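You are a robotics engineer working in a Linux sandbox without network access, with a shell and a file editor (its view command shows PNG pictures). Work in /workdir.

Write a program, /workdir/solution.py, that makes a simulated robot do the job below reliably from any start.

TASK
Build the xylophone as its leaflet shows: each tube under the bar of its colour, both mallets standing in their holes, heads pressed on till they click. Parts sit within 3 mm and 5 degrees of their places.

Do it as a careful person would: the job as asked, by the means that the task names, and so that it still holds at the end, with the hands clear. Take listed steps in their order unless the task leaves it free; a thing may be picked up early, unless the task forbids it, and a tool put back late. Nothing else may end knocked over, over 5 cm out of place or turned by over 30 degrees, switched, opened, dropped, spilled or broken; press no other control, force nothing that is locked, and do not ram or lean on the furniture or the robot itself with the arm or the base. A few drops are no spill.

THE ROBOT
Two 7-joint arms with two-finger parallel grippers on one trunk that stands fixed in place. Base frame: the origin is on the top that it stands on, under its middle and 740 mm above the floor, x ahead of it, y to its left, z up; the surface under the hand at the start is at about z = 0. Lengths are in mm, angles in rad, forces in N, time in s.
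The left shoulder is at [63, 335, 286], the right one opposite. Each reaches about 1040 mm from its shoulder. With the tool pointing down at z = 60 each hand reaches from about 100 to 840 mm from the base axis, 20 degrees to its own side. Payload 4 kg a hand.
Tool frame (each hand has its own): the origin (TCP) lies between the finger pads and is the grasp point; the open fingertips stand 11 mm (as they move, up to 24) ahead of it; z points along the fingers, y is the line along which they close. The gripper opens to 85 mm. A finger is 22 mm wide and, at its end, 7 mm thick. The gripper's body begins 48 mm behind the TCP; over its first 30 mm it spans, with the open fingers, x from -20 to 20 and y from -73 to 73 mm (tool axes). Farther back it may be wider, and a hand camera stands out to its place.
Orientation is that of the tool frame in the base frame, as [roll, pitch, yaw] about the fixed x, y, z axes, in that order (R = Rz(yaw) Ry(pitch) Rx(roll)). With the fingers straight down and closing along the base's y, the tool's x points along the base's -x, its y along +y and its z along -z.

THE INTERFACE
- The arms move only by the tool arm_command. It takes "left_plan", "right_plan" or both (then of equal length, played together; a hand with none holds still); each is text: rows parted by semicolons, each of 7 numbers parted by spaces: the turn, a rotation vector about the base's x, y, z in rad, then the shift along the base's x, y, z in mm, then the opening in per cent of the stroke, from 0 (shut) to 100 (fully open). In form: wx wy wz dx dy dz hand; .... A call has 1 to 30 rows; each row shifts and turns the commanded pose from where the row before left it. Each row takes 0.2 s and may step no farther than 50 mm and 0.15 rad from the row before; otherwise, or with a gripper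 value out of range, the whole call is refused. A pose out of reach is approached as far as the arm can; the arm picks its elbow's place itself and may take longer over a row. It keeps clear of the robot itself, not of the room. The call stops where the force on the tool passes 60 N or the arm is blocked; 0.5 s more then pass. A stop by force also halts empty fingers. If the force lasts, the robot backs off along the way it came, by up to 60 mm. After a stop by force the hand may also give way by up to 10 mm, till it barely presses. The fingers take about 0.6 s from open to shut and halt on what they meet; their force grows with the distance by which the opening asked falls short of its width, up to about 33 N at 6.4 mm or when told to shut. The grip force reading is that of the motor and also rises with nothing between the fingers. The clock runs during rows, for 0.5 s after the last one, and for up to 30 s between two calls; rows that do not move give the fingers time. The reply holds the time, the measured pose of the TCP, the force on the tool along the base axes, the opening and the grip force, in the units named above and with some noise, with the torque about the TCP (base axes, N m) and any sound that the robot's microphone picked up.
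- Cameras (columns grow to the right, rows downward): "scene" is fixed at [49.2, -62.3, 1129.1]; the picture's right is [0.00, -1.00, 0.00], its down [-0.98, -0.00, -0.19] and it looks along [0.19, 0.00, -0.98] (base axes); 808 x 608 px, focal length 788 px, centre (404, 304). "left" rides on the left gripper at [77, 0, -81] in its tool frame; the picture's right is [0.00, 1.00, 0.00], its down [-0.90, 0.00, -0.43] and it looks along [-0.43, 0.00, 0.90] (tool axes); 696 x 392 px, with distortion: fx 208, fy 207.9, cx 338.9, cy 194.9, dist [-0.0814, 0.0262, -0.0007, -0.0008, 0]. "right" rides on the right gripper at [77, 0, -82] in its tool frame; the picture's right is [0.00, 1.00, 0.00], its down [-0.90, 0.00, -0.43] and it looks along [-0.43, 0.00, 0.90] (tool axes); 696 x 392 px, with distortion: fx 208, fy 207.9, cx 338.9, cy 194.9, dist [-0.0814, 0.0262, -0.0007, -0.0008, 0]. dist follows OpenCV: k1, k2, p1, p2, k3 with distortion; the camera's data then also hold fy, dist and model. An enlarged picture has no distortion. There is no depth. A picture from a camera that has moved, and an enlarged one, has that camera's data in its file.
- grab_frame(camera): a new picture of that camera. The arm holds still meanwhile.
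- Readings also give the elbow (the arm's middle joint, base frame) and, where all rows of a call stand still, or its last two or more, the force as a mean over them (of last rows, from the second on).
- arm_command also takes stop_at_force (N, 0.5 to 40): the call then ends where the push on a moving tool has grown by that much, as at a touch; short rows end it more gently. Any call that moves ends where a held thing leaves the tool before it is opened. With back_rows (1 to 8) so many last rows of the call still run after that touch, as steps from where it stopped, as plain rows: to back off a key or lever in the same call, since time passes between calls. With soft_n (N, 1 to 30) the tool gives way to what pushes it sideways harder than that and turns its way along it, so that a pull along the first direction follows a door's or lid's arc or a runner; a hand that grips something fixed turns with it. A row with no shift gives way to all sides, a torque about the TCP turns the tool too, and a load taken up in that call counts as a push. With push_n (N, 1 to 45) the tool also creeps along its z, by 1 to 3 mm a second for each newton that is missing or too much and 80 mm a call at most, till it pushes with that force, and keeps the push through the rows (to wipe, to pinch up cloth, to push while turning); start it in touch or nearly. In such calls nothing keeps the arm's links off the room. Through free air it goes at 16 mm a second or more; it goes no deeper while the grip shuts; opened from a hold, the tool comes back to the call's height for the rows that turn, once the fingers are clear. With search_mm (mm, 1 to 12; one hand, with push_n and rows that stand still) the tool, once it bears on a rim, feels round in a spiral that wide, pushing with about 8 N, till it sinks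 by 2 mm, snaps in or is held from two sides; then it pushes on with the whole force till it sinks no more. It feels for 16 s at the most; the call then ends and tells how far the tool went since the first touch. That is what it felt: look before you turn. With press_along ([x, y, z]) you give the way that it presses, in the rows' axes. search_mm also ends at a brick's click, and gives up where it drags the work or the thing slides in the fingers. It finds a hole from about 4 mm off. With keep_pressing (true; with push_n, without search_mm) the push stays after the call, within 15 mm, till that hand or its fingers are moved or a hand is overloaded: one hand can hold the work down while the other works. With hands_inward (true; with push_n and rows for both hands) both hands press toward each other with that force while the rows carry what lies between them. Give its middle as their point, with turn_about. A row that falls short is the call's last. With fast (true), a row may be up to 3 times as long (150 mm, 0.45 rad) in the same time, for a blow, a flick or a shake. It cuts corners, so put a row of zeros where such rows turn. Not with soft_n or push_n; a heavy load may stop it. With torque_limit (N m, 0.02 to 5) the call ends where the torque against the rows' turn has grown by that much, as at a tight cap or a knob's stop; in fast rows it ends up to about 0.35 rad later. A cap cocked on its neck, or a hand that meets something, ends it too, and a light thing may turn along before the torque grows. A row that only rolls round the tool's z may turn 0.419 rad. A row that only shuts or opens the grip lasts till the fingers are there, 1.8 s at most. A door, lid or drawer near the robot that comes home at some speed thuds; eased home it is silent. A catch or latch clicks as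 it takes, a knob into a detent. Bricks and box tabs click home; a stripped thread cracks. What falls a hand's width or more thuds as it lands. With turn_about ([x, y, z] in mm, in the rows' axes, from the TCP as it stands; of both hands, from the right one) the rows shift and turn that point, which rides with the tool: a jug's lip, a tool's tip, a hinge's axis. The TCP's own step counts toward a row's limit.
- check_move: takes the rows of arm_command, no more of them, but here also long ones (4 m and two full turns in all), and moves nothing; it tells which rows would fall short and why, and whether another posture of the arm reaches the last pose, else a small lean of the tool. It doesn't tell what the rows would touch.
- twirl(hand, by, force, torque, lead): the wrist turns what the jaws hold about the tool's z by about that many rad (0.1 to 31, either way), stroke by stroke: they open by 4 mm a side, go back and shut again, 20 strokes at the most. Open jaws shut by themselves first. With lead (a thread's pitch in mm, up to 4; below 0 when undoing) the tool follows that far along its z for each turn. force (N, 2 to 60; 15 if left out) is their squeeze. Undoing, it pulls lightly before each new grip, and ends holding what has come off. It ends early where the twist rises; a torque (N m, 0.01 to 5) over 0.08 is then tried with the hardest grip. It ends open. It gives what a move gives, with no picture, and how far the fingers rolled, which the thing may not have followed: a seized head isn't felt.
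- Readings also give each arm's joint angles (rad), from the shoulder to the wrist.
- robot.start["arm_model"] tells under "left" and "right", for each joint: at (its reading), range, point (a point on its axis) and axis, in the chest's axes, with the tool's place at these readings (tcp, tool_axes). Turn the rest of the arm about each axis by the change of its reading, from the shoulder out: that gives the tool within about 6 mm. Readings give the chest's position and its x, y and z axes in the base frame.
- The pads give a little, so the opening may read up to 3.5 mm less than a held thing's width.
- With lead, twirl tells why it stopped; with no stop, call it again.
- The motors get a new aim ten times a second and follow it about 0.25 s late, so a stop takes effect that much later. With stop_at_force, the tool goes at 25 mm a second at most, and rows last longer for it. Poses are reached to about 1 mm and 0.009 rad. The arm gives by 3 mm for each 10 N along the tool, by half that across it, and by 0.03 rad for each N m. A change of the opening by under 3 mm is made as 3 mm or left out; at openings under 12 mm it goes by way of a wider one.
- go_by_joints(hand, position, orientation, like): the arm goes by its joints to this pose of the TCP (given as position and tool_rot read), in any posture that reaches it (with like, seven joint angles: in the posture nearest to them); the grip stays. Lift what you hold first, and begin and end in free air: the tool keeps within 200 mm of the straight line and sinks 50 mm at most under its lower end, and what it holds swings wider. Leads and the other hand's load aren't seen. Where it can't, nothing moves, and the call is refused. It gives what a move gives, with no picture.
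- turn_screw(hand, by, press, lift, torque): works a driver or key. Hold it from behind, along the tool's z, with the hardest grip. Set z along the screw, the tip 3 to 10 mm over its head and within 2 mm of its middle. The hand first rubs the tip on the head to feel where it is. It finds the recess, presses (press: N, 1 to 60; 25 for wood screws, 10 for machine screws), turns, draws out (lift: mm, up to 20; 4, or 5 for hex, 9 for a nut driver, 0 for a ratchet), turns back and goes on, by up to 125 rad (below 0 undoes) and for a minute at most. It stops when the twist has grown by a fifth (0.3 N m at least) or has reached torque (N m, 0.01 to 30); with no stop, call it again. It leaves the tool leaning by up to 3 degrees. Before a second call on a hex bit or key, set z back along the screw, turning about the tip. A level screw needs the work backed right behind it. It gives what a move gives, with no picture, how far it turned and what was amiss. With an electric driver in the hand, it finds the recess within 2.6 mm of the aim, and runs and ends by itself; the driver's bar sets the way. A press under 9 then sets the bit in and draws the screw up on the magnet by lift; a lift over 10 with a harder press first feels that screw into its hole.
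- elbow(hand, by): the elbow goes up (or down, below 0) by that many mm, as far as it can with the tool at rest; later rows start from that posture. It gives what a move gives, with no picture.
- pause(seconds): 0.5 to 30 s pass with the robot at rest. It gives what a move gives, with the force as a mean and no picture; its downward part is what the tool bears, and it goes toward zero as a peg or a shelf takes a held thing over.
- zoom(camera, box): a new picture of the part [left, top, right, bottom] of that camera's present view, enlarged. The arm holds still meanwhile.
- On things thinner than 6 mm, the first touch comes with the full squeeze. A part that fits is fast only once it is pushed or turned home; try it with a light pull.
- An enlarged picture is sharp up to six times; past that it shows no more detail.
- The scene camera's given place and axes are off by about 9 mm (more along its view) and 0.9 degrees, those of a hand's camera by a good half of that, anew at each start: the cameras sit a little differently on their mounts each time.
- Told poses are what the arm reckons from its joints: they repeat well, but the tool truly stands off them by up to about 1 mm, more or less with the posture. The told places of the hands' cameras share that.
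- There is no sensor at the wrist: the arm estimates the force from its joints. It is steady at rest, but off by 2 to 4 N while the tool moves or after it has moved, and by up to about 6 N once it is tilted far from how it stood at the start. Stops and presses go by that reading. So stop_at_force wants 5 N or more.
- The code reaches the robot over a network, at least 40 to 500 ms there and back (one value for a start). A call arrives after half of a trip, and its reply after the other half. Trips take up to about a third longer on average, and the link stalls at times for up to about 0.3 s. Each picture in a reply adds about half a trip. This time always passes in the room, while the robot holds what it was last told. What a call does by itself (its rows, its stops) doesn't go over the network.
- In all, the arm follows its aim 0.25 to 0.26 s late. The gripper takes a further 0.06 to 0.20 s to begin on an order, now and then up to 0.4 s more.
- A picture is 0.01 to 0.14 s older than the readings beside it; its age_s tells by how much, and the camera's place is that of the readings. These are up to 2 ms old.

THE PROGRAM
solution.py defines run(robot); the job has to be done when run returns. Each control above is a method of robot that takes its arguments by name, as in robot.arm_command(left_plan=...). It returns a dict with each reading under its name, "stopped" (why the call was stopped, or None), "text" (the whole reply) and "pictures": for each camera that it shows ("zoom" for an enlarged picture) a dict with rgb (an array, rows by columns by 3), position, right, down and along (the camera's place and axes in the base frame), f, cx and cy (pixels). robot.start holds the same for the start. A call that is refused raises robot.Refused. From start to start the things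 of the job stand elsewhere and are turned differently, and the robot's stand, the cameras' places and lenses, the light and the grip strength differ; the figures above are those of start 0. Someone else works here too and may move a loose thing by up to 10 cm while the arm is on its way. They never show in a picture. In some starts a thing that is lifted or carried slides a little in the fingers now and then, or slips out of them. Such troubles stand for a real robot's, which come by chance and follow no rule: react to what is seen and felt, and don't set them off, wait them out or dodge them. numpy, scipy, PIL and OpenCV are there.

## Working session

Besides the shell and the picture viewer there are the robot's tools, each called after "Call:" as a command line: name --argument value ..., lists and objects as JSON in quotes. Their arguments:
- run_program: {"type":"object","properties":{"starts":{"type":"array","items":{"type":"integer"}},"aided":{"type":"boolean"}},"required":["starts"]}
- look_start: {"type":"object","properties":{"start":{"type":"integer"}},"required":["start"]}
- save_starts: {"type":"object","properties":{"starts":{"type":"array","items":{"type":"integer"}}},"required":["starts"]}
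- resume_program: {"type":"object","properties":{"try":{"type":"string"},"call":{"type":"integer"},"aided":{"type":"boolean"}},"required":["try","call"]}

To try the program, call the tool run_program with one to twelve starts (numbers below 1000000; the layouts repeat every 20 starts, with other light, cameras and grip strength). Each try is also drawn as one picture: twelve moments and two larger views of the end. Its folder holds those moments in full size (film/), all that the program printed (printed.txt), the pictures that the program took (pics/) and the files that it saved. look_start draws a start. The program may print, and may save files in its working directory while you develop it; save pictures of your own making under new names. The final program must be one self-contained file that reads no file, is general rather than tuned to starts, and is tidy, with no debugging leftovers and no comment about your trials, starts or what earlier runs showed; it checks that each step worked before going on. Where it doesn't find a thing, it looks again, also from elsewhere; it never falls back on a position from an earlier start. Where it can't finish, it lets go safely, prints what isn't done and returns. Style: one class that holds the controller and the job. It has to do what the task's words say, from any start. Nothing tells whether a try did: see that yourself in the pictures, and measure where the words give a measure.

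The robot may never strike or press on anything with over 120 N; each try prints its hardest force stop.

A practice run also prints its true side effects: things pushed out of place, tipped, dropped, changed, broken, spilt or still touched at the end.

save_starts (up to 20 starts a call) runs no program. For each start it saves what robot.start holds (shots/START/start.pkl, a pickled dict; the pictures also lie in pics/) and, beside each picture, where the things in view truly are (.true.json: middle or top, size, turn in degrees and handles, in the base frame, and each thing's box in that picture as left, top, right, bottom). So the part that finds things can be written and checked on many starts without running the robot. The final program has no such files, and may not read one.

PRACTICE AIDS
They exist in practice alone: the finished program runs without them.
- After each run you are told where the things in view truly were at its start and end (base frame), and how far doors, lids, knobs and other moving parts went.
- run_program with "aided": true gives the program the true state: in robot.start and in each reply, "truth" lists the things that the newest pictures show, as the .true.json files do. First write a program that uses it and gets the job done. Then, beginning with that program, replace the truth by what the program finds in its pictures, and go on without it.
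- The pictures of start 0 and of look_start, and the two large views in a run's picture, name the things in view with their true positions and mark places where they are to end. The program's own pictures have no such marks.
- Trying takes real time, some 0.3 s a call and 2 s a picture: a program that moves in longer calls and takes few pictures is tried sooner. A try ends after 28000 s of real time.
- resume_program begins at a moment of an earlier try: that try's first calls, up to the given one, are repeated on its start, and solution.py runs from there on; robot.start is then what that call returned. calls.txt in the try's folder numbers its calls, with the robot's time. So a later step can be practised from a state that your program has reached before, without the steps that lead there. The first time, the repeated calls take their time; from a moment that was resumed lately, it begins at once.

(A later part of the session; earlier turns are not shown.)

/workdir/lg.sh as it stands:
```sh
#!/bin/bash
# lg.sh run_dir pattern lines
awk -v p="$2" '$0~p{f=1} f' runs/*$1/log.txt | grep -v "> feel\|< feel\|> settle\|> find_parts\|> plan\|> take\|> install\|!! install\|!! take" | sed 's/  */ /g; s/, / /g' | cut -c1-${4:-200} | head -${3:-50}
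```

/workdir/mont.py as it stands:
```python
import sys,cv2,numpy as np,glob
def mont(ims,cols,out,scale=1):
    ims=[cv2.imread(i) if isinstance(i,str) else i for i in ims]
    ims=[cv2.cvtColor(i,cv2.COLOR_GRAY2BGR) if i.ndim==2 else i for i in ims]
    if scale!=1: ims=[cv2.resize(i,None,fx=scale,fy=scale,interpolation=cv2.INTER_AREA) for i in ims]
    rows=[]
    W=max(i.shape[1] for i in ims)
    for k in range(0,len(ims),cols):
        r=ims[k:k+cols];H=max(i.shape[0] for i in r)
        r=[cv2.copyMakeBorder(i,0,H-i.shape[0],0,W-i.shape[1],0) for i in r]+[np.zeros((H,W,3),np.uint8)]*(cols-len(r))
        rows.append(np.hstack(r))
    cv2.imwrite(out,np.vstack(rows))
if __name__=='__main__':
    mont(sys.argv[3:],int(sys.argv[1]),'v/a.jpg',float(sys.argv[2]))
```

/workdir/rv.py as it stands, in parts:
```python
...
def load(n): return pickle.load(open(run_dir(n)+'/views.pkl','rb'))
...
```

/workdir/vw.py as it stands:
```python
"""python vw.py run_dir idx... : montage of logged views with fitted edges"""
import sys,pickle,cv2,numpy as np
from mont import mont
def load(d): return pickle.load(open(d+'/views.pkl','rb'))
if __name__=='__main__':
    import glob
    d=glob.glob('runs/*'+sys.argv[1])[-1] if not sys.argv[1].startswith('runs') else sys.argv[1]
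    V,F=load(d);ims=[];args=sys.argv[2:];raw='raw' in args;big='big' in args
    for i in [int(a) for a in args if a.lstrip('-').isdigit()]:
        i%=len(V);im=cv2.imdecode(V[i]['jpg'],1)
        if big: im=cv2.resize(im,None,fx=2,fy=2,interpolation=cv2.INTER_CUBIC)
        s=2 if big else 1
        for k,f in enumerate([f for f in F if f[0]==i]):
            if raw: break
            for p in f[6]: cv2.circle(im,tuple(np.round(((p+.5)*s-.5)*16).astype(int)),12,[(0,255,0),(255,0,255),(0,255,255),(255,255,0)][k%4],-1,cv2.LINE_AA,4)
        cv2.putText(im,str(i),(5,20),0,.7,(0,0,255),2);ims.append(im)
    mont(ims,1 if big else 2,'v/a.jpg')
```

```bash
cd /workdir && ./lg.sh 015_start173 "> insert first stick" 70 220
```

```text
 482.5 > insert first stick
 482.5 > travel <423.1 -139.5 240.9|-44 74>
 482.5 #310 arm r 24 [422.7 -139.2 240.7] F [-0.5 -1.8 -0.3] gap 6.8 q -0.4 1.1 -0.7 1.3 -0.5 1.7 -0.9 
 488.4 TRUE mallet stick [409.0 -126.0 215.0] 36.0 0
 488.4 fit measure_grip stick view87 at [ 409.3 -126. 130.7] d [-0.003 0.003 -0. ] [0.1 0.1 0. ] agree 0.97 0.73
 488.4 fit measure_grip stick view87 at [ 409.3 -126. 130.8] d [-0.003 0.002 -0. ] [0.2 0.1 0.1] agree 0.98 0.73
 488.4 fit measure_grip stick view87 at [ 413.8 -130.4 130.8] d [ 0.036 0.041 -0.001] [-4.3 4.6 -0.5] agree 0.90 0.74
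 488.4 fit measure_grip stick view87 at [ 408.9 -125.6 130.6] d [-0.076 -0.072 0. ] [ 8.6 -8.3 -1. ] agree 0.97 0.73
 488.4 fit measure_grip stick view87 at [ 423.2 -139.2 131.5] d [0.042 0.041 0. ] [-4.4 5.2 -2.2] agree 0.76 0.72
 488.4 fit measure_grip stick view87 at [ 398.4 -115.3 131.5] d [-0.07 -0.064 0.001] [ 7.7 -7.4 -2.7] agree 0.84 0.71
 488.4 fit follow_frame frame view87 at [377.5 -11.1 0. ] d [-0. 0. -0.] [-0. 0. 0.] agree 0.00 0.00
 488.4 #312 arm r 3 [423.1 -139.8 204.0] F [0.8 -1.3 -1.2] gap 6.8 q -0.4 1.1 -0.6 1.3 -0.4 1.7 -0.8 
 490.2 TRUE mallet stick [409.0 -127.0 178.0] 36.0 0
 490.2 fit measure_grip stick view88 at [ 409.6 -126.1 94.2] d [-0.002 0.001 -0. ] [-0.1 -0.1 0. ] agree 0.98 0.73
 490.2 fit measure_grip stick view88 at [ 409.4 -125.9 94.3] d [ 0. 0.004 -0. ] [-0.3 0.1 0. ] agree 0.98 0.73
 490.2 fit measure_grip stick view88 at [ 413.9 -130.4 94.1] d [0.04 0.043 0. ] [-4.7 4.6 -0.7] agree 0.88 0.74
 490.2 fit measure_grip stick view88 at [ 409.3 -125.8 94.2] d [-0.076 -0.073 -0. ] [ 8.5 -8.6 -0.9] agree 0.98 0.73
 490.2 fit measure_grip stick view88 at [ 422.1 -138.3 94.8] d [0.053 0.054 0. ] [-6.1 6.1 -2.4] agree 0.75 0.73
 490.2 fit measure_grip stick view88 at [ 399.5 -116. 94.9] d [-0.074 -0.072 -0. ] [ 8.2 -8.2 -2.9] agree 0.82 0.71
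 490.2 fit follow_frame frame view88 at [377.5 -11. 0.2] d [-0. -0. -0.] [-0.1 0.1 0.2] agree 0.30 0.09
 490.2 !! insert RuntimeError('the frame is not where it was')
 490.2 > look_for_frame
 490.2 > travel <402.0 13.7 305.0|45 0>
 490.2 #315 arm r 21 [402.4 13.9 304.9] F [0.3 -1.2 -0.3] gap 6.8 q 0.3 0.6 -0.8 1.3 0.4 1.5 -0.3 
 495.9 TRUE mallet stick [416.0 27.0 280.0] 133.0 74
 495.9 > travel <344.8 0.8 305.0|159 0>
 495.9 #318 arm r 21 [344.7 0.7 305.2] F [2.2 1.1 -1.0] gap 6.8 q 0.1 0.7 -1.4 1.4 0.7 1.6 1.3 
 501.4 TRUE mallet stick [327.0 8.0 281.0] -112.0 75
 501.4 > travel <389.9 -43.6 305.0|-69 0>
 501.4 #321 arm r 30 [379.7 -30.9 305.7] F [0.1 0.8 -1.3] gap 6.8 q 0.3 0.4 -0.6 1.5 0.2 1.4 -1.1 
 508.8 #322 arm r 12 [391.6 -41.5 304.9] F [-0.2 1.4 -0.7] gap 6.8 q 0.5 0.3 -0.4 1.5 0.1 1.4 -2.0 
 511.9 TRUE mallet stick [399.0 -60.0 280.0] 19.0 75
 511.9 > find_frame [view89,view90,view91]
 511.9 < find_frame True
 511.9 > insert first stick
 511.9 > travel <410.8 -142.8 240.8|-75 74>
 511.9 #325 arm r 19 [411.5 -141.1 240.9] F [0.3 0.2 -1.9] gap 6.8 q -0.6 0.9 -0.6 1.9 -0.8 1.2 -0.7 
 519.3 TRUE mallet stick [406.0 -123.0 215.0] 5.0 0
 519.3 fit measure_grip stick view92 at [ 406.9 -122.3 130.9] d [-0. 0. -0.] [0.1 0. 0. ] agree 0.98 0.73
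 519.3 fit measure_grip stick view92 at [ 406.9 -122.2 130.9] d [-0.001 -0. -0. ] [ 0. 0.1 -0. ] agree 0.99 0.73
 519.3 fit measure_grip stick view92 at [ 408.9 -129.9 130.9] d [0.04 0.01 0. ] [-1.1 4.6 -0.6] agree 0.86 0.74
 519.3 fit measure_grip stick view92 at [ 406.8 -121.8 130.7] d [-0.104 -0.026 -0. ] [ 3.1 -11.7 -1.1] agree 0.98 0.73
 519.3 fit measure_grip stick view92 at [ 412. -142.3 131.6] d [ 0.046 0.013 -0. ] [-1.4 5.2 -2.2] agree 0.75 0.70
 519.3 fit measure_grip stick view92 at [ 402.4 -104.9 131.9] d [-0.069 -0.018 -0. ] [ 2.1 -7.7 -2.6] agree 0.77 0.71
 519.3 fit follow_frame frame view92 at [376.5 -8.7 0. ] d [0. 0. 0.] [0. 0. 0.] agree 0.00 0.00
 519.3 #327 arm r 3 [411.6 -142.3 203.7] F [0.4 -0.3 -0.5] gap 6.8 q -0.6 0.9 -0.6 1.9 -0.8 1.2 -0.6 
 521.1 TRUE mallet stick [406.0 -124.0 178.0] 5.0 0
 521.1 fit measure_grip stick view93 at [ 407.3 -123.2 93.6] d [ 0. -0.001 -0. ] [0.1 0. 0. ] agree 0.95 0.73
 521.1 fit measure_grip stick view93 at [ 407.4 -123.3 93.7] d [-0.001 -0.001 -0. ] [ 0.1 -0.1 0. ] agree 0.95 0.73
 521.1 fit measure_grip stick view93 at [ 409.6 -132.4 93.7] d [0.026 0.007 0. ] [-0.8 3. -0.6] agree 0.82 0.74
 521.1 fit measure_grip stick view93 at [ 407.3 -123.1 93.6] d [-0.105 -0.028 -0.001] [ 3.2 -12. -1. ] agree 0.95 0.73
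 521.1 fit measure_grip stick view93 at [ 411.6 -139.9 94.1] d [0.074 0.019 0. ] [-2.2 8.5 -2.4] agree 0.76 0.74
 521.1 fit measure_grip stick view93 at [ 403. -106.2 94.6] d [-0.071 -0.02 -0.001] [ 2.2 -8.1 -2.7] agree 0.82 0.71
 521.1 fit follow_frame frame view93 at [376.6 -8.7 -0. ] d [ 0. -0. 0.] [ 0.1 0.1 -0. ] agree 0.31 0.14
 521.1 !! insert RuntimeError('the frame is not where it was')
 521.1 > look_for_frame
 521.1 > travel <400.8 16.2 305.0|45 0>
 521.1 #330 arm r 23 [401.1 16.8 305.2] F [0.8 0.3 -1.3] gap 6.8 q 0.4 0.5 -0.7 1.3 0.3 1.4 -0.2 
 527.2 TRUE mallet stick [415.0 30.0 281.0] 133.0 75
 527.2 > travel <343.7 3.0 305.0|160 0>
 527.2 #333 arm r 21 [344.0 3.1 305.1] F [2.4 0.0 -0.3] gap 6.8 q 0.2 0.6 -1.2 1.4 0.6 1.5 1.4 
 532.8 TRUE mallet stick [326.0 10.0 280.0] -112.0 75
 532.8 > travel <389.1 -41.2 305.0|-68 0>
 532.8 #336 arm r 30 [379.0 -28.6 305.1] F [0.3 0.7 -0.7] gap 6.8 q 0.4 0.4 -0.5 1.5 0.2 1.4 -1.1 
 540.1 #337 arm r 12 [390.7 -39.3 305.2] F [0.7 -0.1 -1.3] gap 6.8 q 0.5 0.3 -0.3 1.5 0.1 1.4 -2.0 
 543.3 TRUE mallet stick [398.0 -58.0 281.0] 19.0 75
 543.3 > find_frame [view94,view95,view96]
 543.3 < find_frame True
 543.3 > insert first stick
 543.3 > travel <401.1 -142.2 240.8|-105 74>
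```

```bash
cd /workdir && python vw.py 015_start173 87 88 92 93
```

```text
(no output)
```

View /workdir/v/a.jpg

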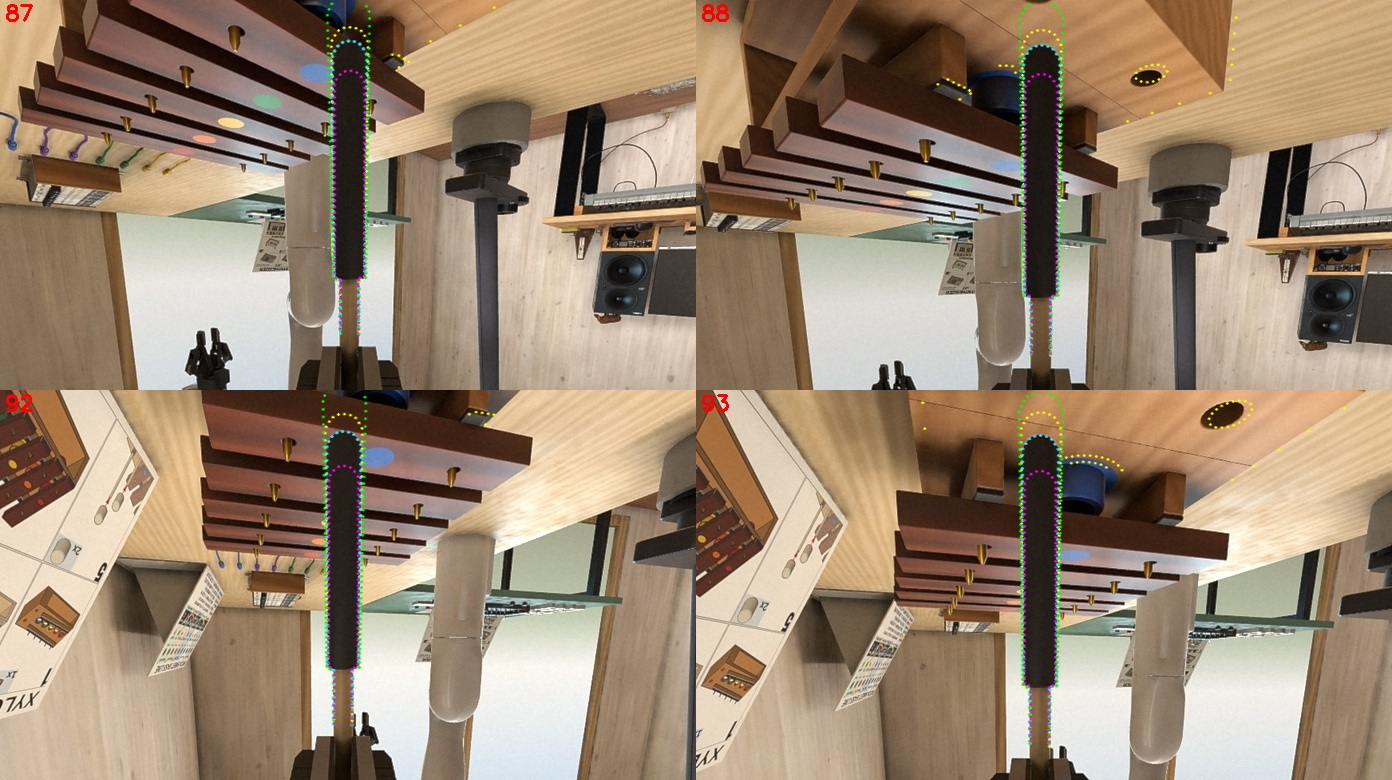

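```bash
cd /workdir && grep -n "TRUE.*\(frame\|xylo\)" runs/015_start173/log.txt | head -5; python -c "
import pickle
a,b=pickle.load(open('runs/015_start173/truth.pkl','rb'))
for t in b: print({k:v for k,v in t.items() if k in('name','centre','yaw','tilt')})
" | head -30; grep "fit follow_frame\|mount\|fit calibrate" runs/015_start173/log.txt | sed 's/  */ /g' | cut -c1-150
```

```text
{'name': 'red resonator tube', 'centre': [378.0, 95.0, 51.0], 'yaw': 16.0, 'tilt': 0}
{'name': 'red-dot bar', 'centre': [379.0, 94.0, 100.0], 'yaw': -90.0, 'tilt': 0}
{'name': 'orange resonator tube', 'centre': [378.0, 53.0, 55.0], 'yaw': 163.0, 'tilt': 0}
{'name': 'orange-dot bar', 'centre': [379.0, 54.0, 100.0], 'yaw': -90.0, 'tilt': 0}
{'name': 'yellow resonator tube', 'centre': [378.0, 11.0, 59.0], 'yaw': -88.0, 'tilt': 0}
{'name': 'yellow-dot bar', 'centre': [379.0, 11.0, 100.0], 'yaw': -90.0, 'tilt': 0}
{'name': 'green resonator tube', 'centre': [378.0, -31.0, 64.0], 'yaw': 178.0, 'tilt': 0}
{'name': 'green-dot bar', 'centre': [378.0, -31.0, 100.0], 'yaw': -90.0, 'tilt': 0}
{'name': 'blue resonator tube', 'centre': [379.0, -73.0, 67.0], 'yaw': 45.0, 'tilt': 0}
{'name': 'blue-dot bar', 'centre': [377.0, -73.0, 100.0], 'yaw': -90.0, 'tilt': 0}
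{'name': 'mallet stick', 'centre': [512.0, -379.0, 19.0], 'yaw': -88.0, 'tilt': 90}
{'name': 'mallet stick', 'centre': [410.0, -125.0, 116.0], 'yaw': 34.0, 'tilt': 0}
{'name': 'mallet head', 'centre': [278.0, -275.0, 12.0], 'yaw': 76.0, 'tilt': 0}
{'name': 'mallet head', 'centre': [341.0, -197.0, 12.0], 'yaw': 46.0, 'tilt': 0}
{'name': 'brown pizza-style box right front ear', 'centre': [127.0, -601.0, 2.0]}
{'name': 'brown pizza-style box right side', 'centre': [127.0, -703.0, 2.0]}
 62.8 fit calibrate frame view8 at [384.3 -12.9 1.9] d [0.003 0. 0.002] [-5.4 -7.3 1.9] agree 0.86 1.00
 62.8 fit calibrate frame view8 at [384.3 -12.9 1.9] d [ 0. 0. -0.] [-0. 0. -0.] agree 0.86 1.00
 68.1 fit calibrate frame view9 at [381. -2.2 2. ] d [0.009 0.007 0.001] [-8.7 3.4 2. ] agree 0.85 0.98
 68.1 fit calibrate frame view9 at [380.9 -2.2 2. ] d [ 0. 0. -0.] [-0. 0. -0.] agree 0.85 0.98
 73.5 fit calibrate frame view10 at [391.6 -3.4 0.1] d [0.045 0.027 0.068] [1.9 2.2 0.1] agree 0.11 0.98
 73.5 fit calibrate frame view10 at [390.2 -3.2 -0.1] d [ 0.012 0.021 -0. ] [-1.5 0.2 -0.2] agree 0.12 0.98
 73.5 mount [-0.004 0.005 0.003 -0.834 5.527 4.932] 0.1407200725458378
 73.5 fit calibrate frame view9 at [376.8 -9.6 0. ] d [0. 0. 0.001] [-12.8 -4. 0. ] agree 0.85 0.98
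 92.2 fit calibrate frame view11 at [381.5 -7.4 3.4] d [-0.001 0.016 0.016] [4.7 2.2 3.4] agree 0.88 0.99
 92.2 fit calibrate frame view11 at [381.5 -7.4 3.4] d [0. 0. 0.] [-0. 0. 0.] agree 0.88 0.99
 96.8 fit calibrate frame view12 at [373.3 -5.3 4.7] d [0.004 0.025 0.017] [-3.6 4.3 4.7] agree 0.84 1.00
 96.8 fit calibrate frame view12 at [373.2 -5.3 4.7] d [-0. 0. 0.] [-0. 0. -0.] agree 0.83 1.00
 101.3 fit calibrate frame view13 at [371.3 -12.9 3.9] d [-0. 0.009 0.017] [-5.6 -3.3 3.9] agree 0.86 1.00
 101.3 fit calibrate frame view13 at [371.2 -12.9 3.9] d [0. 0. 0.] [-0. 0. -0.] agree 0.86 1.00
 101.3 mount [ 0.005 0.001 0.001 1.798 -5.577 1.506] 0.25253404503371585
 101.3 fit calibrate frame view13 at [377.8 -11.1 0. ] d [0. 0. 0.016] [ 0.9 -1.5 -0. ] agree 0.86 1.00
 134.2 fit follow_frame frame view17 at [377.3 -9.7 0.1] d [-0. -0. -0.001] [-0.4 1.3 0.1] agree 0.89 0.34
 136.1 fit follow_frame frame view18 at [377.5 -9.8 0.2] d [-0. -0. -0.001] [-0.2 0.8 0.2] agree 0.91 0.27
 146.0 fit follow_frame frame view19 at [377.6 -9.7 0.1] d [-0. -0. -0.002] [-0. 0.7 0.1] agree 0.82 0.55
 165.9 fit follow_frame frame view23 at [376.6 -10.2 -0.2] d [-0. -0. -0.001] [-1. -0.2 -0.2] agree 0.84 0.28
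 167.9 fit follow_frame frame view24 at [377. -10.2 -0.1] d [ 0. -0. -0.001] [-0.3 -0.2 -0.1] agree 0.87 0.20
 177.4 fit follow_frame frame view25 at [376.8 -9.9 -0.2] d [-0. -0. -0.002] [-0.4 0.2 -0.2] agree 0.82 0.47
 199.7 fit follow_frame frame view29 at [377.9 -9.3 0.3] d [-0. 0. -0.002] [0.8 0.7 0.3] agree 0.83 0.40
 201.7 fit follow_frame frame view30 at [378.1 -9.1 0.1] d [-0. 0. -0.001] [0.7 0.7 0.1] agree 0.84 0.24
 212.4 fit follow_frame frame view31 at [377.8 -9.3 0.4] d [-0. 0. -0.003] [0.3 0.3 0.4] agree 0.81 0.52
 233.2 fit follow_frame frame view35 at [376.7 -9.9 -0.1] d [ 0. -0. -0.001] [-1. -0.5 -0.1] agree 0.80 0.31
 235.2 fit follow_frame frame view36 at [376.7 -10.2 -0. ] d [ 0. -0. -0.001] [-0.6 -0.6 -0. ] agree 0.83 0.26
 245.5 fit follow_frame frame view37 at [376.5 -10. -0.3] d [-0. -0. -0.002] [-0.7 -0.3 -0.3] agree 0.85 0.44
 263.4 fit follow_frame frame view41 at [376.1 -10.2 -0.2] d [ 0. -0. -0.001] [-0.8 -0.4 -0.2] agree 0.80 0.24
 265.3 fit follow_frame frame view42 at [376. -10.2 -0.1] d [ 0. -0. -0.] [-0.7 -0.3 -0.1] agree 0.80 0.19
 276.1 fit follow_frame frame view43 at [376.2 -10.3 -0. ] d [ 0. -0. -0.001] [-0.4 -0.3 -0. ] agree 0.82 0.24
 301.6 fit follow_frame frame view47 at [377.9 -10.9 -0.1] d [0. 0. 0.001] [ 1.5 -0.8 -0.1] agree 0.81 0.47
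 303.5 fit follow_frame frame view48 at [377.9 -11.3 -0. ] d [0. 0. 0.001] [ 0.7 -0.8 -0. ] agree 0.78 0.40
 309.5 fit follow_frame frame view49 at [377.7 -11.2 -0.1] d [ 0. -0. 0.001] [ 0.2 -0.4 -0.1] agree 0.79 0.39
 315.5 fit follow_frame frame view50 at [377.8 -11.4 0. ] d [ 0. -0. 0.001] [ 0.2 -0.4 0. ] agree 0.80 0.39
 321.4 fit follow_frame frame view51 at [377.6 -11.3 -0. ] d [ 0. -0. 0.001] [-0. -0.2 -0. ] agree 0.80 0.39
 331.0 fit follow_frame frame view53 at [378. -11.4 -0.3] d [ 0. -0. 0.001] [ 0.4 -0.2 -0.3] agree 0.82 0.50
 347.6 fit follow_frame frame view57 at [377.9 -11.1 0.1] d [0. 0. 0.001] [0.1 0.2 0.1] agree 0.88 0.36
 350.1 fit follow_frame frame view58 at [377.8 -11. 0.1] d [ 0. -0. 0.001] [-0. 0.3 0.1] agree 0.88 0.37
 352.0 fit follow_frame frame view59 at [377.7 -11.2 -0.1] d [ 0. -0. 0.] [-0.1 -0.1 -0.1] agree 0.86 0.32
 362.0 fit follow_frame frame view61 at [377.8 -11. 0.1] d [ 0. -0. 0.001] [-0. 0.1 0.1] agree 0.87 0.45
 381.2 fit follow_frame frame view65 at [377.8 -11.3 -0.1] d [ 0. -0. 0.] [-0. -0.2 -0.1] agree 0.93 0.30
 383.2 fit follow_frame frame view66 at [377.6 -11.1 -0.1] d [ 0. -0. 0.001] [-0.2 0. -0.1] agree 0.87 0.30
 392.9 fit follow_frame frame view68 at [377.8 -11.2 -0.3] d [ 0. -0. 0.001] [ 0.1 -0.1 -0.3] agree 0.92 0.42
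 411.7 fit follow_frame frame view72 at [377.4 -10.9 0. ] d [ 0. -0. 0.] [-0.4 0.3 0. ] agree 0.88 0.17
 413.7 fit follow_frame frame view73 at [377.5 -10.9 -0. ] d [ 0. -0. 0.] [-0.2 0.2 -0. ] agree 0.93 0.18
 419.7 fit follow_frame frame view74 at [377.4 -10.9 0. ] d [ 0. -0. 0.] [-0.3 0.2 0. ] agree 0.93 0.17
 429.2 fit follow_frame frame view76 at [377.6 -11.1 -0.1] d [ 0. -0. 0.001] [-0. 0. -0.1] agree 0.92 0.29
 448.4 fit follow_frame frame view80 at [377.4 -11.2 0. ] d [ 0. -0. 0.] [-0.3 -0.1 0. ] agree 0.89 0.14
 450.3 fit follow_frame frame view81 at [377.5 -11. -0.1] d [ 0. -0. 0.] [-0.1 0.1 -0.1] agree 0.84 0.12
 459.8 fit follow_frame frame view83 at [377.4 -11.2 -0.1] d [ 0. -0. 0.001] [-0.2 -0.2 -0.1] agree 0.90 0.20
 488.4 fit follow_frame frame view87 at [377.5 -11.1 0. ] d [-0. 0. -0.] [-0. 0. 0.] agree 0.00 0.00
 490.2 fit follow_frame frame view88 at [377.5 -11. 0.2] d [-0. -0. -0.] [-0.1 0.1 0.2] agree 0.30 0.09
 519.3 fit follow_frame frame view92 at [376.5 -8.7 0. ] d [0. 0. 0.] [0. 0. 0.] agree 0.00 0.00
 521.1 fit follow_frame frame view93 at [376.6 -8.7 -0. ] d [ 0. -0. 0.] [ 0.1 0.1 -0. ] agree 0.31 0.14
 550.6 fit follow_frame frame view97 at [376.7 -8.5 0. ] d [0. 0. 0.] [0. 0. 0.] agree 0.00 0.00
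 552.4 fit follow_frame frame view98 at [376.7 -8.4 0.1] d [-0. 0. 0.] [0. 0.1 0.1] agree 0.29 0.08
 584.3 fit follow_frame frame view102 at [377. -8.3 -0.1] d [ 0. -0. 0.] [ 0.1 -0. -0.1] agree 0.00 0.00
 586.2 fit follow_frame frame view103 at [376.9 -8.3 -0.1] d [ 0. -0. 0.] [ 0. -0.1 -0.1] agree 0.87 0.09
 592.1 fit follow_frame frame view104 at [377. -8.4 -0.2] d [0. 0. 0.] [ 0.1 -0.1 -0.2] agree 0.84 0.09
 597.7 fit follow_frame frame view105 at [377. -8.4 -0.1] d [ 0. -0. 0.] [ 0.1 -0.1 -0.1] agree 0.86 0.10
 603.4 fit follow_frame frame view106 at [377.1 -8.4 -0.2] d [0. 0. 0.] [ 0.2 -0.1 -0.2] agree 0.88 0.09
 614.0 fit follow_frame frame view107 at [377. -8.3 -0.1] d [ 0. -0. 0.] [ 0.1 -0. -0.1] agree 0.00 0.00
 745.9 fit follow_frame frame view124 at [376.9 -8.3 0. ] d [0. 0. 0.] [0. 0. 0.] agree 0.00 0.00
 747.7 fit follow_frame frame view125 at [376.9 -8.2 0.1] d [-0. 0. 0.] [0. 0.1 0.1] agree 0.24 0.06
 780.1 fit follow_frame frame view129 at [376.5 -8.5 0. ] d [0. 0. 0.] [0. 0. 0.] agree 0.00 0.00
 782.0 fit follow_frame frame view130 at [376.6 -8.5 0.1] d [-0. -0. 0.] [ 0.1 -0. 0.1] agree 0.32 0.02
 811.5 fit follow_frame frame view134 at [376.7 -8.2 0. ] d [0. 0. 0.] [0. 0. 0.] agree 0.00 0.00
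 813.3 fit follow_frame frame view135 at [376.8 -8.2 0. ] d [-0. -0. 0.] [ 0. -0. 0.] agree 0.29 0.07
 843.2 fit follow_frame frame view139 at [376.8 -8.2 0. ] d [0. 0. 0.] [0. 0. 0.] agree 0.00 0.00
 845.0 fit follow_frame frame view140 at [377. -8.2 -0. ] d [0. 0. 0.] [ 0.2 -0. -0. ] agree 0.28 0.07
 875.6 fit follow_frame frame view144 at [376.9 -8.2 0. ] d [0. 0. 0.] [0. 0. 0.] agree 0.00 0.00
 877.5 fit follow_frame frame view145 at [377. -8.3 0.2] d [-0. -0. 0.] [ 0.1 -0. 0.2] agree 0.32 0.02
 907.4 fit follow_frame frame view149 at [376.6 -8.2 0. ] d [0. 0. 0.] [0. 0. 0.] agree 0.00 0.00
 909.2 fit follow_frame frame view150 at [376.6 -8.1 0.1] d [-0. -0. -0.] [-0. 0.1 0.1] agree 0.31 0.07
 936.9 fit follow_frame frame view154 at [377. -8.2 0. ] d [0. 0. 0.] [0. 0. 0.] agree 0.00 0.00
 938.7 fit follow_frame frame view155 at [377.1 -8.1 0.1] d [-0. 0. 0.] [0.1 0.1 0.1] agree 0.24 0.06
 968.4 fit follow_frame frame view159 at [376.7 -7.9 0. ] d [0. 0. 0.] [0. 0. 0.] agree 0.00 0.00
 970.3 fit follow_frame frame view160 at [376.8 -7.9 0.2] d [-0. -0. 0.] [ 0.1 -0. 0.2] agree 0.33 0.02
```

```bash
cd /workdir && ./lg.sh 015_start173 "^ 543.3 +> insert first stick" 400 200 | grep -v "measure_grip\|follow_frame\|travel\|TRUE" | head -120
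```

```text
 543.3 > insert first stick
 543.3 #340 arm r 21 [402.9 -141.5 241.3] F [-0.1 0.5 -2.2] gap 6.8 q -0.6 0.6 -0.3 2.4 -1.4 1.1 -0.2 
 550.6 #342 arm r 3 [401.6 -141.9 203.5] F [0.6 0.2 -0.5] gap 6.8 q -0.6 0.8 -0.3 2.4 -1.5 1.1 -0.0 
 552.4 !! insert RuntimeError('the frame is not where it was')
 552.4 > look_for_frame
 552.4 #345 arm r 30 [401.2 17.5 305.4] F [1.0 0.0 -0.5] gap 6.8 q 0.6 0.5 -0.3 1.3 0.2 1.4 -0.1 
 560.1 #346 arm r 1 [401.2 17.2 305.6] F [1.0 0.1 -0.4] gap 6.8 q 0.6 0.5 -0.3 1.3 0.2 1.4 -0.1 
 561.1 #349 arm r 19 [344.0 3.4 305.8] F [1.7 0.0 -0.6] gap 6.8 q 0.3 0.4 -0.8 1.5 0.3 1.4 1.6 
 566.2 #352 arm r 30 [376.3 -28.3 306.2] F [0.4 0.5 -0.7] gap 6.8 q 0.6 0.3 -0.2 1.5 0.1 1.3 -0.8 
 573.5 #353 arm r 15 [390.2 -42.3 306.3] F [1.8 1.9 -0.3] gap 6.8 q 0.7 0.3 0.0 1.5 -0.0 1.4 -1.9 
 577.2 > find_frame [view99,view100,view101]
 577.2 < find_frame True
 577.2 > insert first stick
 577.2 #356 arm r 19 [421.3 -139.6 241.8] F [0.3 0.5 -2.1] gap 6.8 q -0.2 0.9 -0.2 1.4 -0.7 1.8 -0.6 
 584.3 #358 arm r 3 [420.5 -138.4 203.9] F [0.6 0.0 0.4] gap 6.8 q -0.2 1.0 -0.2 1.4 -0.7 1.8 -0.6 
 586.2 > enter first stick <420.4 -138.1 185.7|-45 74> 0
 586.2 #360 arm r 2 [420.9 -138.4 190.1] F [0.1 -0.2 0.3] gap 6.8 q -0.1 1.0 -0.2 1.4 -0.7 1.8 -0.6 
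 588.0 #361 arm r 6 {'stop_at_force': 8.0} [421.2 -138.4 186.9] F [-0.2 0.2 0.9] gap 6.8 q -0.1 1.0 -0.2 1.4 -0.7 1.8 -0.6 stopped in row 5 (right hand): 
 589.8 < enter False
 589.8 #362 arm r 2 [421.1 -138.3 193.3] F [0.2 -0.1 -2.2] gap 6.8 q -0.2 1.0 -0.2 1.4 -0.7 1.8 -0.6 
 590.9 #363 arm r 2 [420.5 -138.4 203.7] F [0.0 -0.5 -2.3] gap 6.8 q -0.1 1.0 -0.2 1.4 -0.7 1.8 -0.6 
 592.1 > enter first stick <420.5 -138.2 185.6|-45 74> 0
 592.1 #365 arm r 2 [420.5 -138.0 189.4] F [-0.9 -0.3 -0.7] gap 6.8 q -0.1 1.0 -0.2 1.4 -0.7 1.8 -0.6 
 593.7 #366 arm r 6 {'stop_at_force': 8.0} [420.6 -138.3 187.1] F [-1.2 -0.2 0.6] gap 6.8 q -0.1 1.0 -0.2 1.4 -0.7 1.8 -0.6 stopped in row 5 (right hand): 
 595.4 < enter False
 595.4 #367 arm r 2 [420.6 -138.4 193.2] F [-0.8 -0.6 -2.4] gap 6.8 q -0.2 1.0 -0.2 1.4 -0.7 1.8 -0.6 
 596.6 #368 arm r 2 [419.6 -138.3 203.8] F [-0.5 -1.1 -1.9] gap 6.8 q -0.1 1.0 -0.2 1.4 -0.7 1.8 -0.6 
 597.7 > enter first stick <419.4 -139.3 185.8|-45 74> 0
 597.7 #370 arm r 2 [419.0 -139.5 189.7] F [-1.7 -0.5 -0.6] gap 6.8 q -0.2 1.0 -0.2 1.4 -0.7 1.8 -0.6 
 599.4 #371 arm r 6 {'stop_at_force': 8.0} [419.5 -139.3 186.9] F [-1.7 0.0 0.4] gap 6.8 q -0.2 1.0 -0.2 1.4 -0.7 1.8 -0.6 stopped in row 5 (right hand): 
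 601.1 < enter False
 601.1 #372 arm r 2 [419.3 -139.5 193.6] F [-1.5 -0.5 -2.7] gap 6.8 q -0.2 1.0 -0.2 1.4 -0.7 1.8 -0.6 
 602.2 #373 arm r 2 [419.7 -138.1 204.1] F [-0.6 -1.1 -2.6] gap 6.8 q -0.2 1.0 -0.2 1.4 -0.7 1.8 -0.6 
 603.4 > enter first stick <421.6 -137.2 185.8|-45 74> 0
 603.4 #375 arm r 2 [421.9 -137.4 189.8] F [-0.7 -1.3 -1.3] gap 6.8 q -0.1 1.0 -0.2 1.4 -0.7 1.8 -0.6 
 605.1 #376 arm r 6 {'stop_at_force': 8.0} [421.8 -137.3 178.2] F [0.2 -1.4 -1.4] gap 6.8 q -0.1 1.1 -0.2 1.4 -0.7 1.8 -0.6 
 607.0 #377 arm r 8 {'stop_at_force': 12.0} [422.1 -137.5 142.1] F [2.3 -0.3 0.6] gap 6.8 q -0.1 1.1 -0.2 1.4 -0.6 1.7 -0.5 
 609.3 < enter True
 609.3 > let_go 13.00
 609.3 #378 arm r 1 [421.7 -137.5 141.9] F [0.3 0.0 -0.4] gap 12.8 q -0.1 1.1 -0.2 1.4 -0.6 1.7 -0.5 
 610.9 #379 arm r 4 [421.4 -137.6 167.3] F [-0.1 -1.1 -3.5] gap 12.8 q -0.1 1.1 -0.2 1.4 -0.7 1.7 -0.6 
 612.4 #380 arm r 4 [420.9 -137.4 237.4] F [-0.1 -0.8 -3.1] gap 12.8 q -0.2 1.0 -0.2 1.4 -0.7 1.8 -0.6 
 614.0 > sits first stick [view107]
 614.0 fit sits stick view107 at [ 407.5 -123.7 31.1] d [ 0.001 -0.005 -0. ] [0.1 0. 0.1] agree 0.16 0.28
 614.0 < sits False
 614.0 !! insert RuntimeError('the first stick does not sit')
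 614.0 > look_for first stick
 614.0 #382 arm r 1 [420.9 -137.4 237.0] F [-0.1 -0.7 -3.1] gap 85.2 q -0.2 1.0 -0.2 1.4 -0.7 1.8 -0.6 
 616.0 #384 arm r 21 [437.4 -104.5 259.7] F [0.7 0.4 0.1] gap 85.2 q 0.3 0.4 -0.3 1.6 0.1 1.2 -0.1 
 621.3 #387 arm r 19 [378.7 -104.2 259.5] F [2.0 0.4 -0.8] gap 85.2 q 0.0 0.3 -0.8 1.7 0.2 1.2 1.7 
 626.4 #390 arm r 30 [401.7 -141.5 258.5] F [-0.1 0.8 -1.0] gap 85.2 q 0.3 0.3 -0.2 1.7 0.0 1.2 -0.8 
 633.7 #391 arm r 15 [412.0 -159.0 258.7] F [-0.2 2.7 -0.8] gap 85.2 q 0.5 0.2 0.0 1.7 -0.0 1.2 -1.9 
 637.4 > sits first stick [view108,view109,view110]
 637.4 fit sits stick view110 at [ 407.3 -123.7 32.9] d [0.007 0.005 0. ] [-0.1 0. 1.9] agree 0.07 0.63
 637.4 < sits False
 637.4 < find_parts [first head,second head,second stick]
 637.4 > find_fallen first stick [view108,view109,view110]
 637.4 > choose [first stick,second stick]
 637.4 < plan {hand=right take={tool=<521.1 -357.9 54.7|140 39> gap=27.00 room=0.00 cost=0.96} leave={tool=<416.9 -140.7 136.0|0 57> goal=<407.4 -123.7 31.0|0 57> drop=0 cost=0.07} cost=6.28}
 637.4 < choose first stick
 637.4 < plan {hand=right take={tool=<521.1 -357.9 54.7|140 39> gap=27.00 room=0.00 cost=0.96} leave={tool=<416.9 -140.7 136.0|0 57> goal=<407.4 -123.7 31.0|0 57> drop=0 cost=0.07} cost=6.28}
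 637.4 #394 arm r 30 [499.1 -317.3 185.2] F [0.9 0.0 -0.8] gap 85.2 q -0.6 0.8 -0.7 1.4 -0.0 1.3 1.7 
 654.6 #395 arm r 9 [521.5 -358.4 173.1] F [1.1 0.3 0.1] gap 85.2 q -0.7 1.0 -0.9 1.2 0.1 1.5 2.5 
 657.1 < find_parts [second stick,first head]
 657.1 fit confirm stick view111 at [ 443.2 -300. 100.6] d [ 0.001 -0. 0.015] [-0.7 0.1 0. ] agree 0.08 1.00
 657.1 > look_for first stick
 657.1 #397 arm r 1 [521.5 -358.4 173.1] F [1.0 0.3 0.2] gap 85.2 q -0.7 1.0 -0.9 1.2 0.1 1.5 2.5 
 658.5 #399 arm r 23 [495.3 -308.7 315.0] F [0.3 0.4 -0.6] gap 85.2 q -0.1 0.3 -0.2 1.5 0.1 1.4 -0.1 
 664.2 #402 arm r 19 [444.9 -279.9 314.6] F [1.8 -0.2 -0.7] gap 85.2 q -0.4 0.3 -0.6 1.6 0.2 1.3 1.8 
 669.3 #405 arm r 30 [447.8 -340.4 313.4] F [0.8 2.2 -0.6] gap 85.2 q -0.0 0.2 0.0 1.6 -0.0 1.3 -1.8 
 676.6 #406 arm r 3 [448.7 -342.6 314.3] F [0.5 1.1 -1.3] gap 85.2 q -0.0 0.2 0.0 1.6 -0.0 1.3 -1.9 
 677.9 > sits first stick [view112,view113,view114]
 677.9 fit sits stick view114 at [ 407.7 -123.5 31.4] d [ 0.012 -0.016 0. ] [0.3 0.2 0.4] agree 0.00 0.00
 677.9 < sits False
 677.9 < find_parts [second stick,first head,second head]
 677.9 > find_fallen first stick [view112,view113,view114]
 677.9 #409 arm r 19 [541.5 -414.0 227.5] F [0.9 1.3 -0.2] gap 85.2 q -0.4 0.5 -0.3 1.5 0.1 1.2 -0.1 
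 684.9 #412 arm r 19 [499.2 -374.2 228.5] F [1.7 0.9 -0.6] gap 85.2 q -0.6 0.5 -0.8 1.6 0.4 1.2 1.6 
 690.0 #415 arm r 30 [491.2 -416.7 228.0] F [1.4 0.0 0.4] gap 85.2 q -0.3 0.4 -0.2 1.6 0.1 1.1 -0.8 
 697.3 #416 arm r 15 [487.5 -436.9 228.1] F [1.4 1.3 0.0] gap 85.2 q -0.1 0.4 0.1 1.6 -0.1 1.1 -1.9 
 701.0 > sits first stick [view115,view116,view117]
 701.0 fit sits stick view117 at [ 407.4 -123.7 31. ] d [0. 0. 0.] [0. 0. 0.] agree 0.00 0.00
 701.0 < sits False
 701.0 < find_parts [second stick,second head,first head]
 701.0 > find_fallen first stick [view115,view116,view117]
 701.0 #419 arm r 27 [537.4 -129.3 227.6] F [0.7 0.4 -0.3] gap 85.2 q 0.1 0.6 -0.5 1.3 0.3 1.3 -0.2 
 709.2 #422 arm r 21 [480.5 -120.0 228.0] F [2.0 -0.6 -0.5] gap 85.2 q -0.1 0.7 -1.0 1.5 0.6 1.3 1.4 
 714.7 #425 arm r 30 [500.6 -163.3 227.4] F [1.0 1.2 -1.2] gap 85.2 q 0.2 0.5 -0.3 1.5 0.1 1.2 -1.1 
 722.0 #426 arm r 12 [507.8 -178.7 227.9] F [1.0 1.3 -0.2] gap 85.2 q 0.3 0.5 -0.1 1.5 0.0 1.2 -1.9 
 725.1 > sits first stick [view118,view119,view120]
 725.1 fit sits stick view120 at [ 407.2 -123.7 31. ] d [0.004 0.018 0. ] [-0.2 0. -0. ] agree 0.00 0.00
 725.1 < sits True
 725.1 > choose [second stick]
 725.1 < plan {hand=right take={tool=<536.5 -327.9 37.8|-178 14> gap=27.00 room=0.00 cost=0.78} leave={tool=<352.6 -139.3 141.0|-60 75> goal=<343.4 -122.9 31.0|0 57> drop=0 cost=0.07} cost=2.35}
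 725.1 < choose second stick
 725.1 < plan {hand=right take={tool=<536.5 -327.9 37.8|-178 14> gap=27.00 room=0.00 cost=0.78} leave={tool=<352.6 -139.3 141.0|-60 75> goal=<343.4 -122.9 31.0|0 57> drop=0 cost=0.07} cost=2.35}
 725.1 #429 arm r 18 [537.6 -327.1 156.5] F [-0.7 1.3 -1.1] gap 85.2 q 0.2 0.7 0.3 1.3 -0.2 1.4 -3.0 
 731.3 < find_parts [second stick,first head]
 731.3 #431 arm r 6 [536.2 -330.5 67.2] F [0.9 0.6 0.4] gap 27.2 q 0.2 0.9 0.4 1.4 -0.3 1.2 -2.9 
 733.8 fit confirm stick view122 at [ 426.2 -333. 19. ] d [ 0. -0. -0.002] [ 0.3 -0. -0. ] agree 0.92 0.95
 733.8 #433 arm r 7 {'stop_at_force': 8.0} [536.6 -329.3 36.4] F [1.3 -0.2 1.1] gap 27.2 q 0.2 0.9 0.4 1.4 -0.3 1.1 -2.9 
 736.3 fit confirm stick view123 at [ 426.1 -333. 19. ] d [-0. -0. 0.001] [-0.1 0. 0. ] agree 0.98 0.75
 736.3 #435 arm r 1 [536.9 -329.4 36.8] F [1.3 -0.2 1.1] gap 6.8 q 0.2 0.9 0.4 1.4 -0.3 1.1 -2.9 
 738.0 #436 arm r 4 [537.7 -329.2 77.1] F [0.5 0.2 -1.3] gap 6.8 q 0.2 0.8 0.4 1.4 -0.3 1.2 -2.9 
 739.5 < take {hand=right take={tool=<535.9 -329.9 37.8|-178 14> gap=27.00 room=0.00 cost=0.78} leave={tool=<352.6 -139.3 141.0|-60 75> goal=<343.4 -122.9 31.0|0 57> drop=0 cost=0.07} cost=2.35}
 739.5 > insert second stick
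 739.5 #438 arm r 26 [352.6 -138.4 241.8] F [-0.6 -1.1 -0.7] gap 6.8 q -0.5 0.8 -0.5 1.9 -0.7 1.4 -0.6 
 745.9 #440 arm r 3 [351.3 -139.0 204.9] F [-0.6 -0.5 0.2] gap 6.8 q -0.5 0.9 -0.5 1.9 -0.7 1.4 -0.6 
 747.7 !! insert RuntimeError('the frame is not where it was')
 747.7 > look_for_frame
 747.7 #443 arm r 21 [401.5 16.5 305.1] F [-0.2 -0.4 -1.5] gap 6.8 q 0.4 0.5 -0.6 1.3 0.3 1.4 -0.2 
 753.6 #446 arm r 21 [343.9 3.9 304.5] F [2.0 0.4 0.6] gap 6.8 q 0.2 0.6 -1.2 1.5 0.5 1.5 1.5 
 759.1 #449 arm r 30 [378.4 -27.2 304.3] F [0.5 0.9 -0.2] gap 6.8 q 0.5 0.4 -0.4 1.5 0.1 1.4 -1.1 
 766.5 #450 arm r 12 [390.8 -38.6 304.8] F [0.4 0.1 1.1] gap 6.8 q 0.6 0.3 -0.2 1.5 0.1 1.3 -2.0 
 769.6 > find_frame [view126,view127,view128]
 769.6 < find_frame True
 769.6 > insert second stick
 769.6 #453 arm r 30 [345.3 -106.8 240.5] F [0.8 1.6 1.4] gap 6.8 q 1.0 0.7 -0.6 1.9 1.0 1.8 -0.1 
 778.2 #454 arm r 6 [331.8 -108.8 242.1] F [1.3 0.8 0.1] gap 6.8 q 1.2 0.8 -0.4 1.9 1.0 1.8 0.3 
 780.1 #456 arm r 3 [331.5 -109.1 204.2] F [1.8 1.2 1.7] gap 6.8 q 1.2 0.9 -0.3 1.9 1.0 1.8 0.2 
```

```bash
cd /workdir && python vw.py 015_start173 107 108 109 110 103 125
```

```text
(no output)
```

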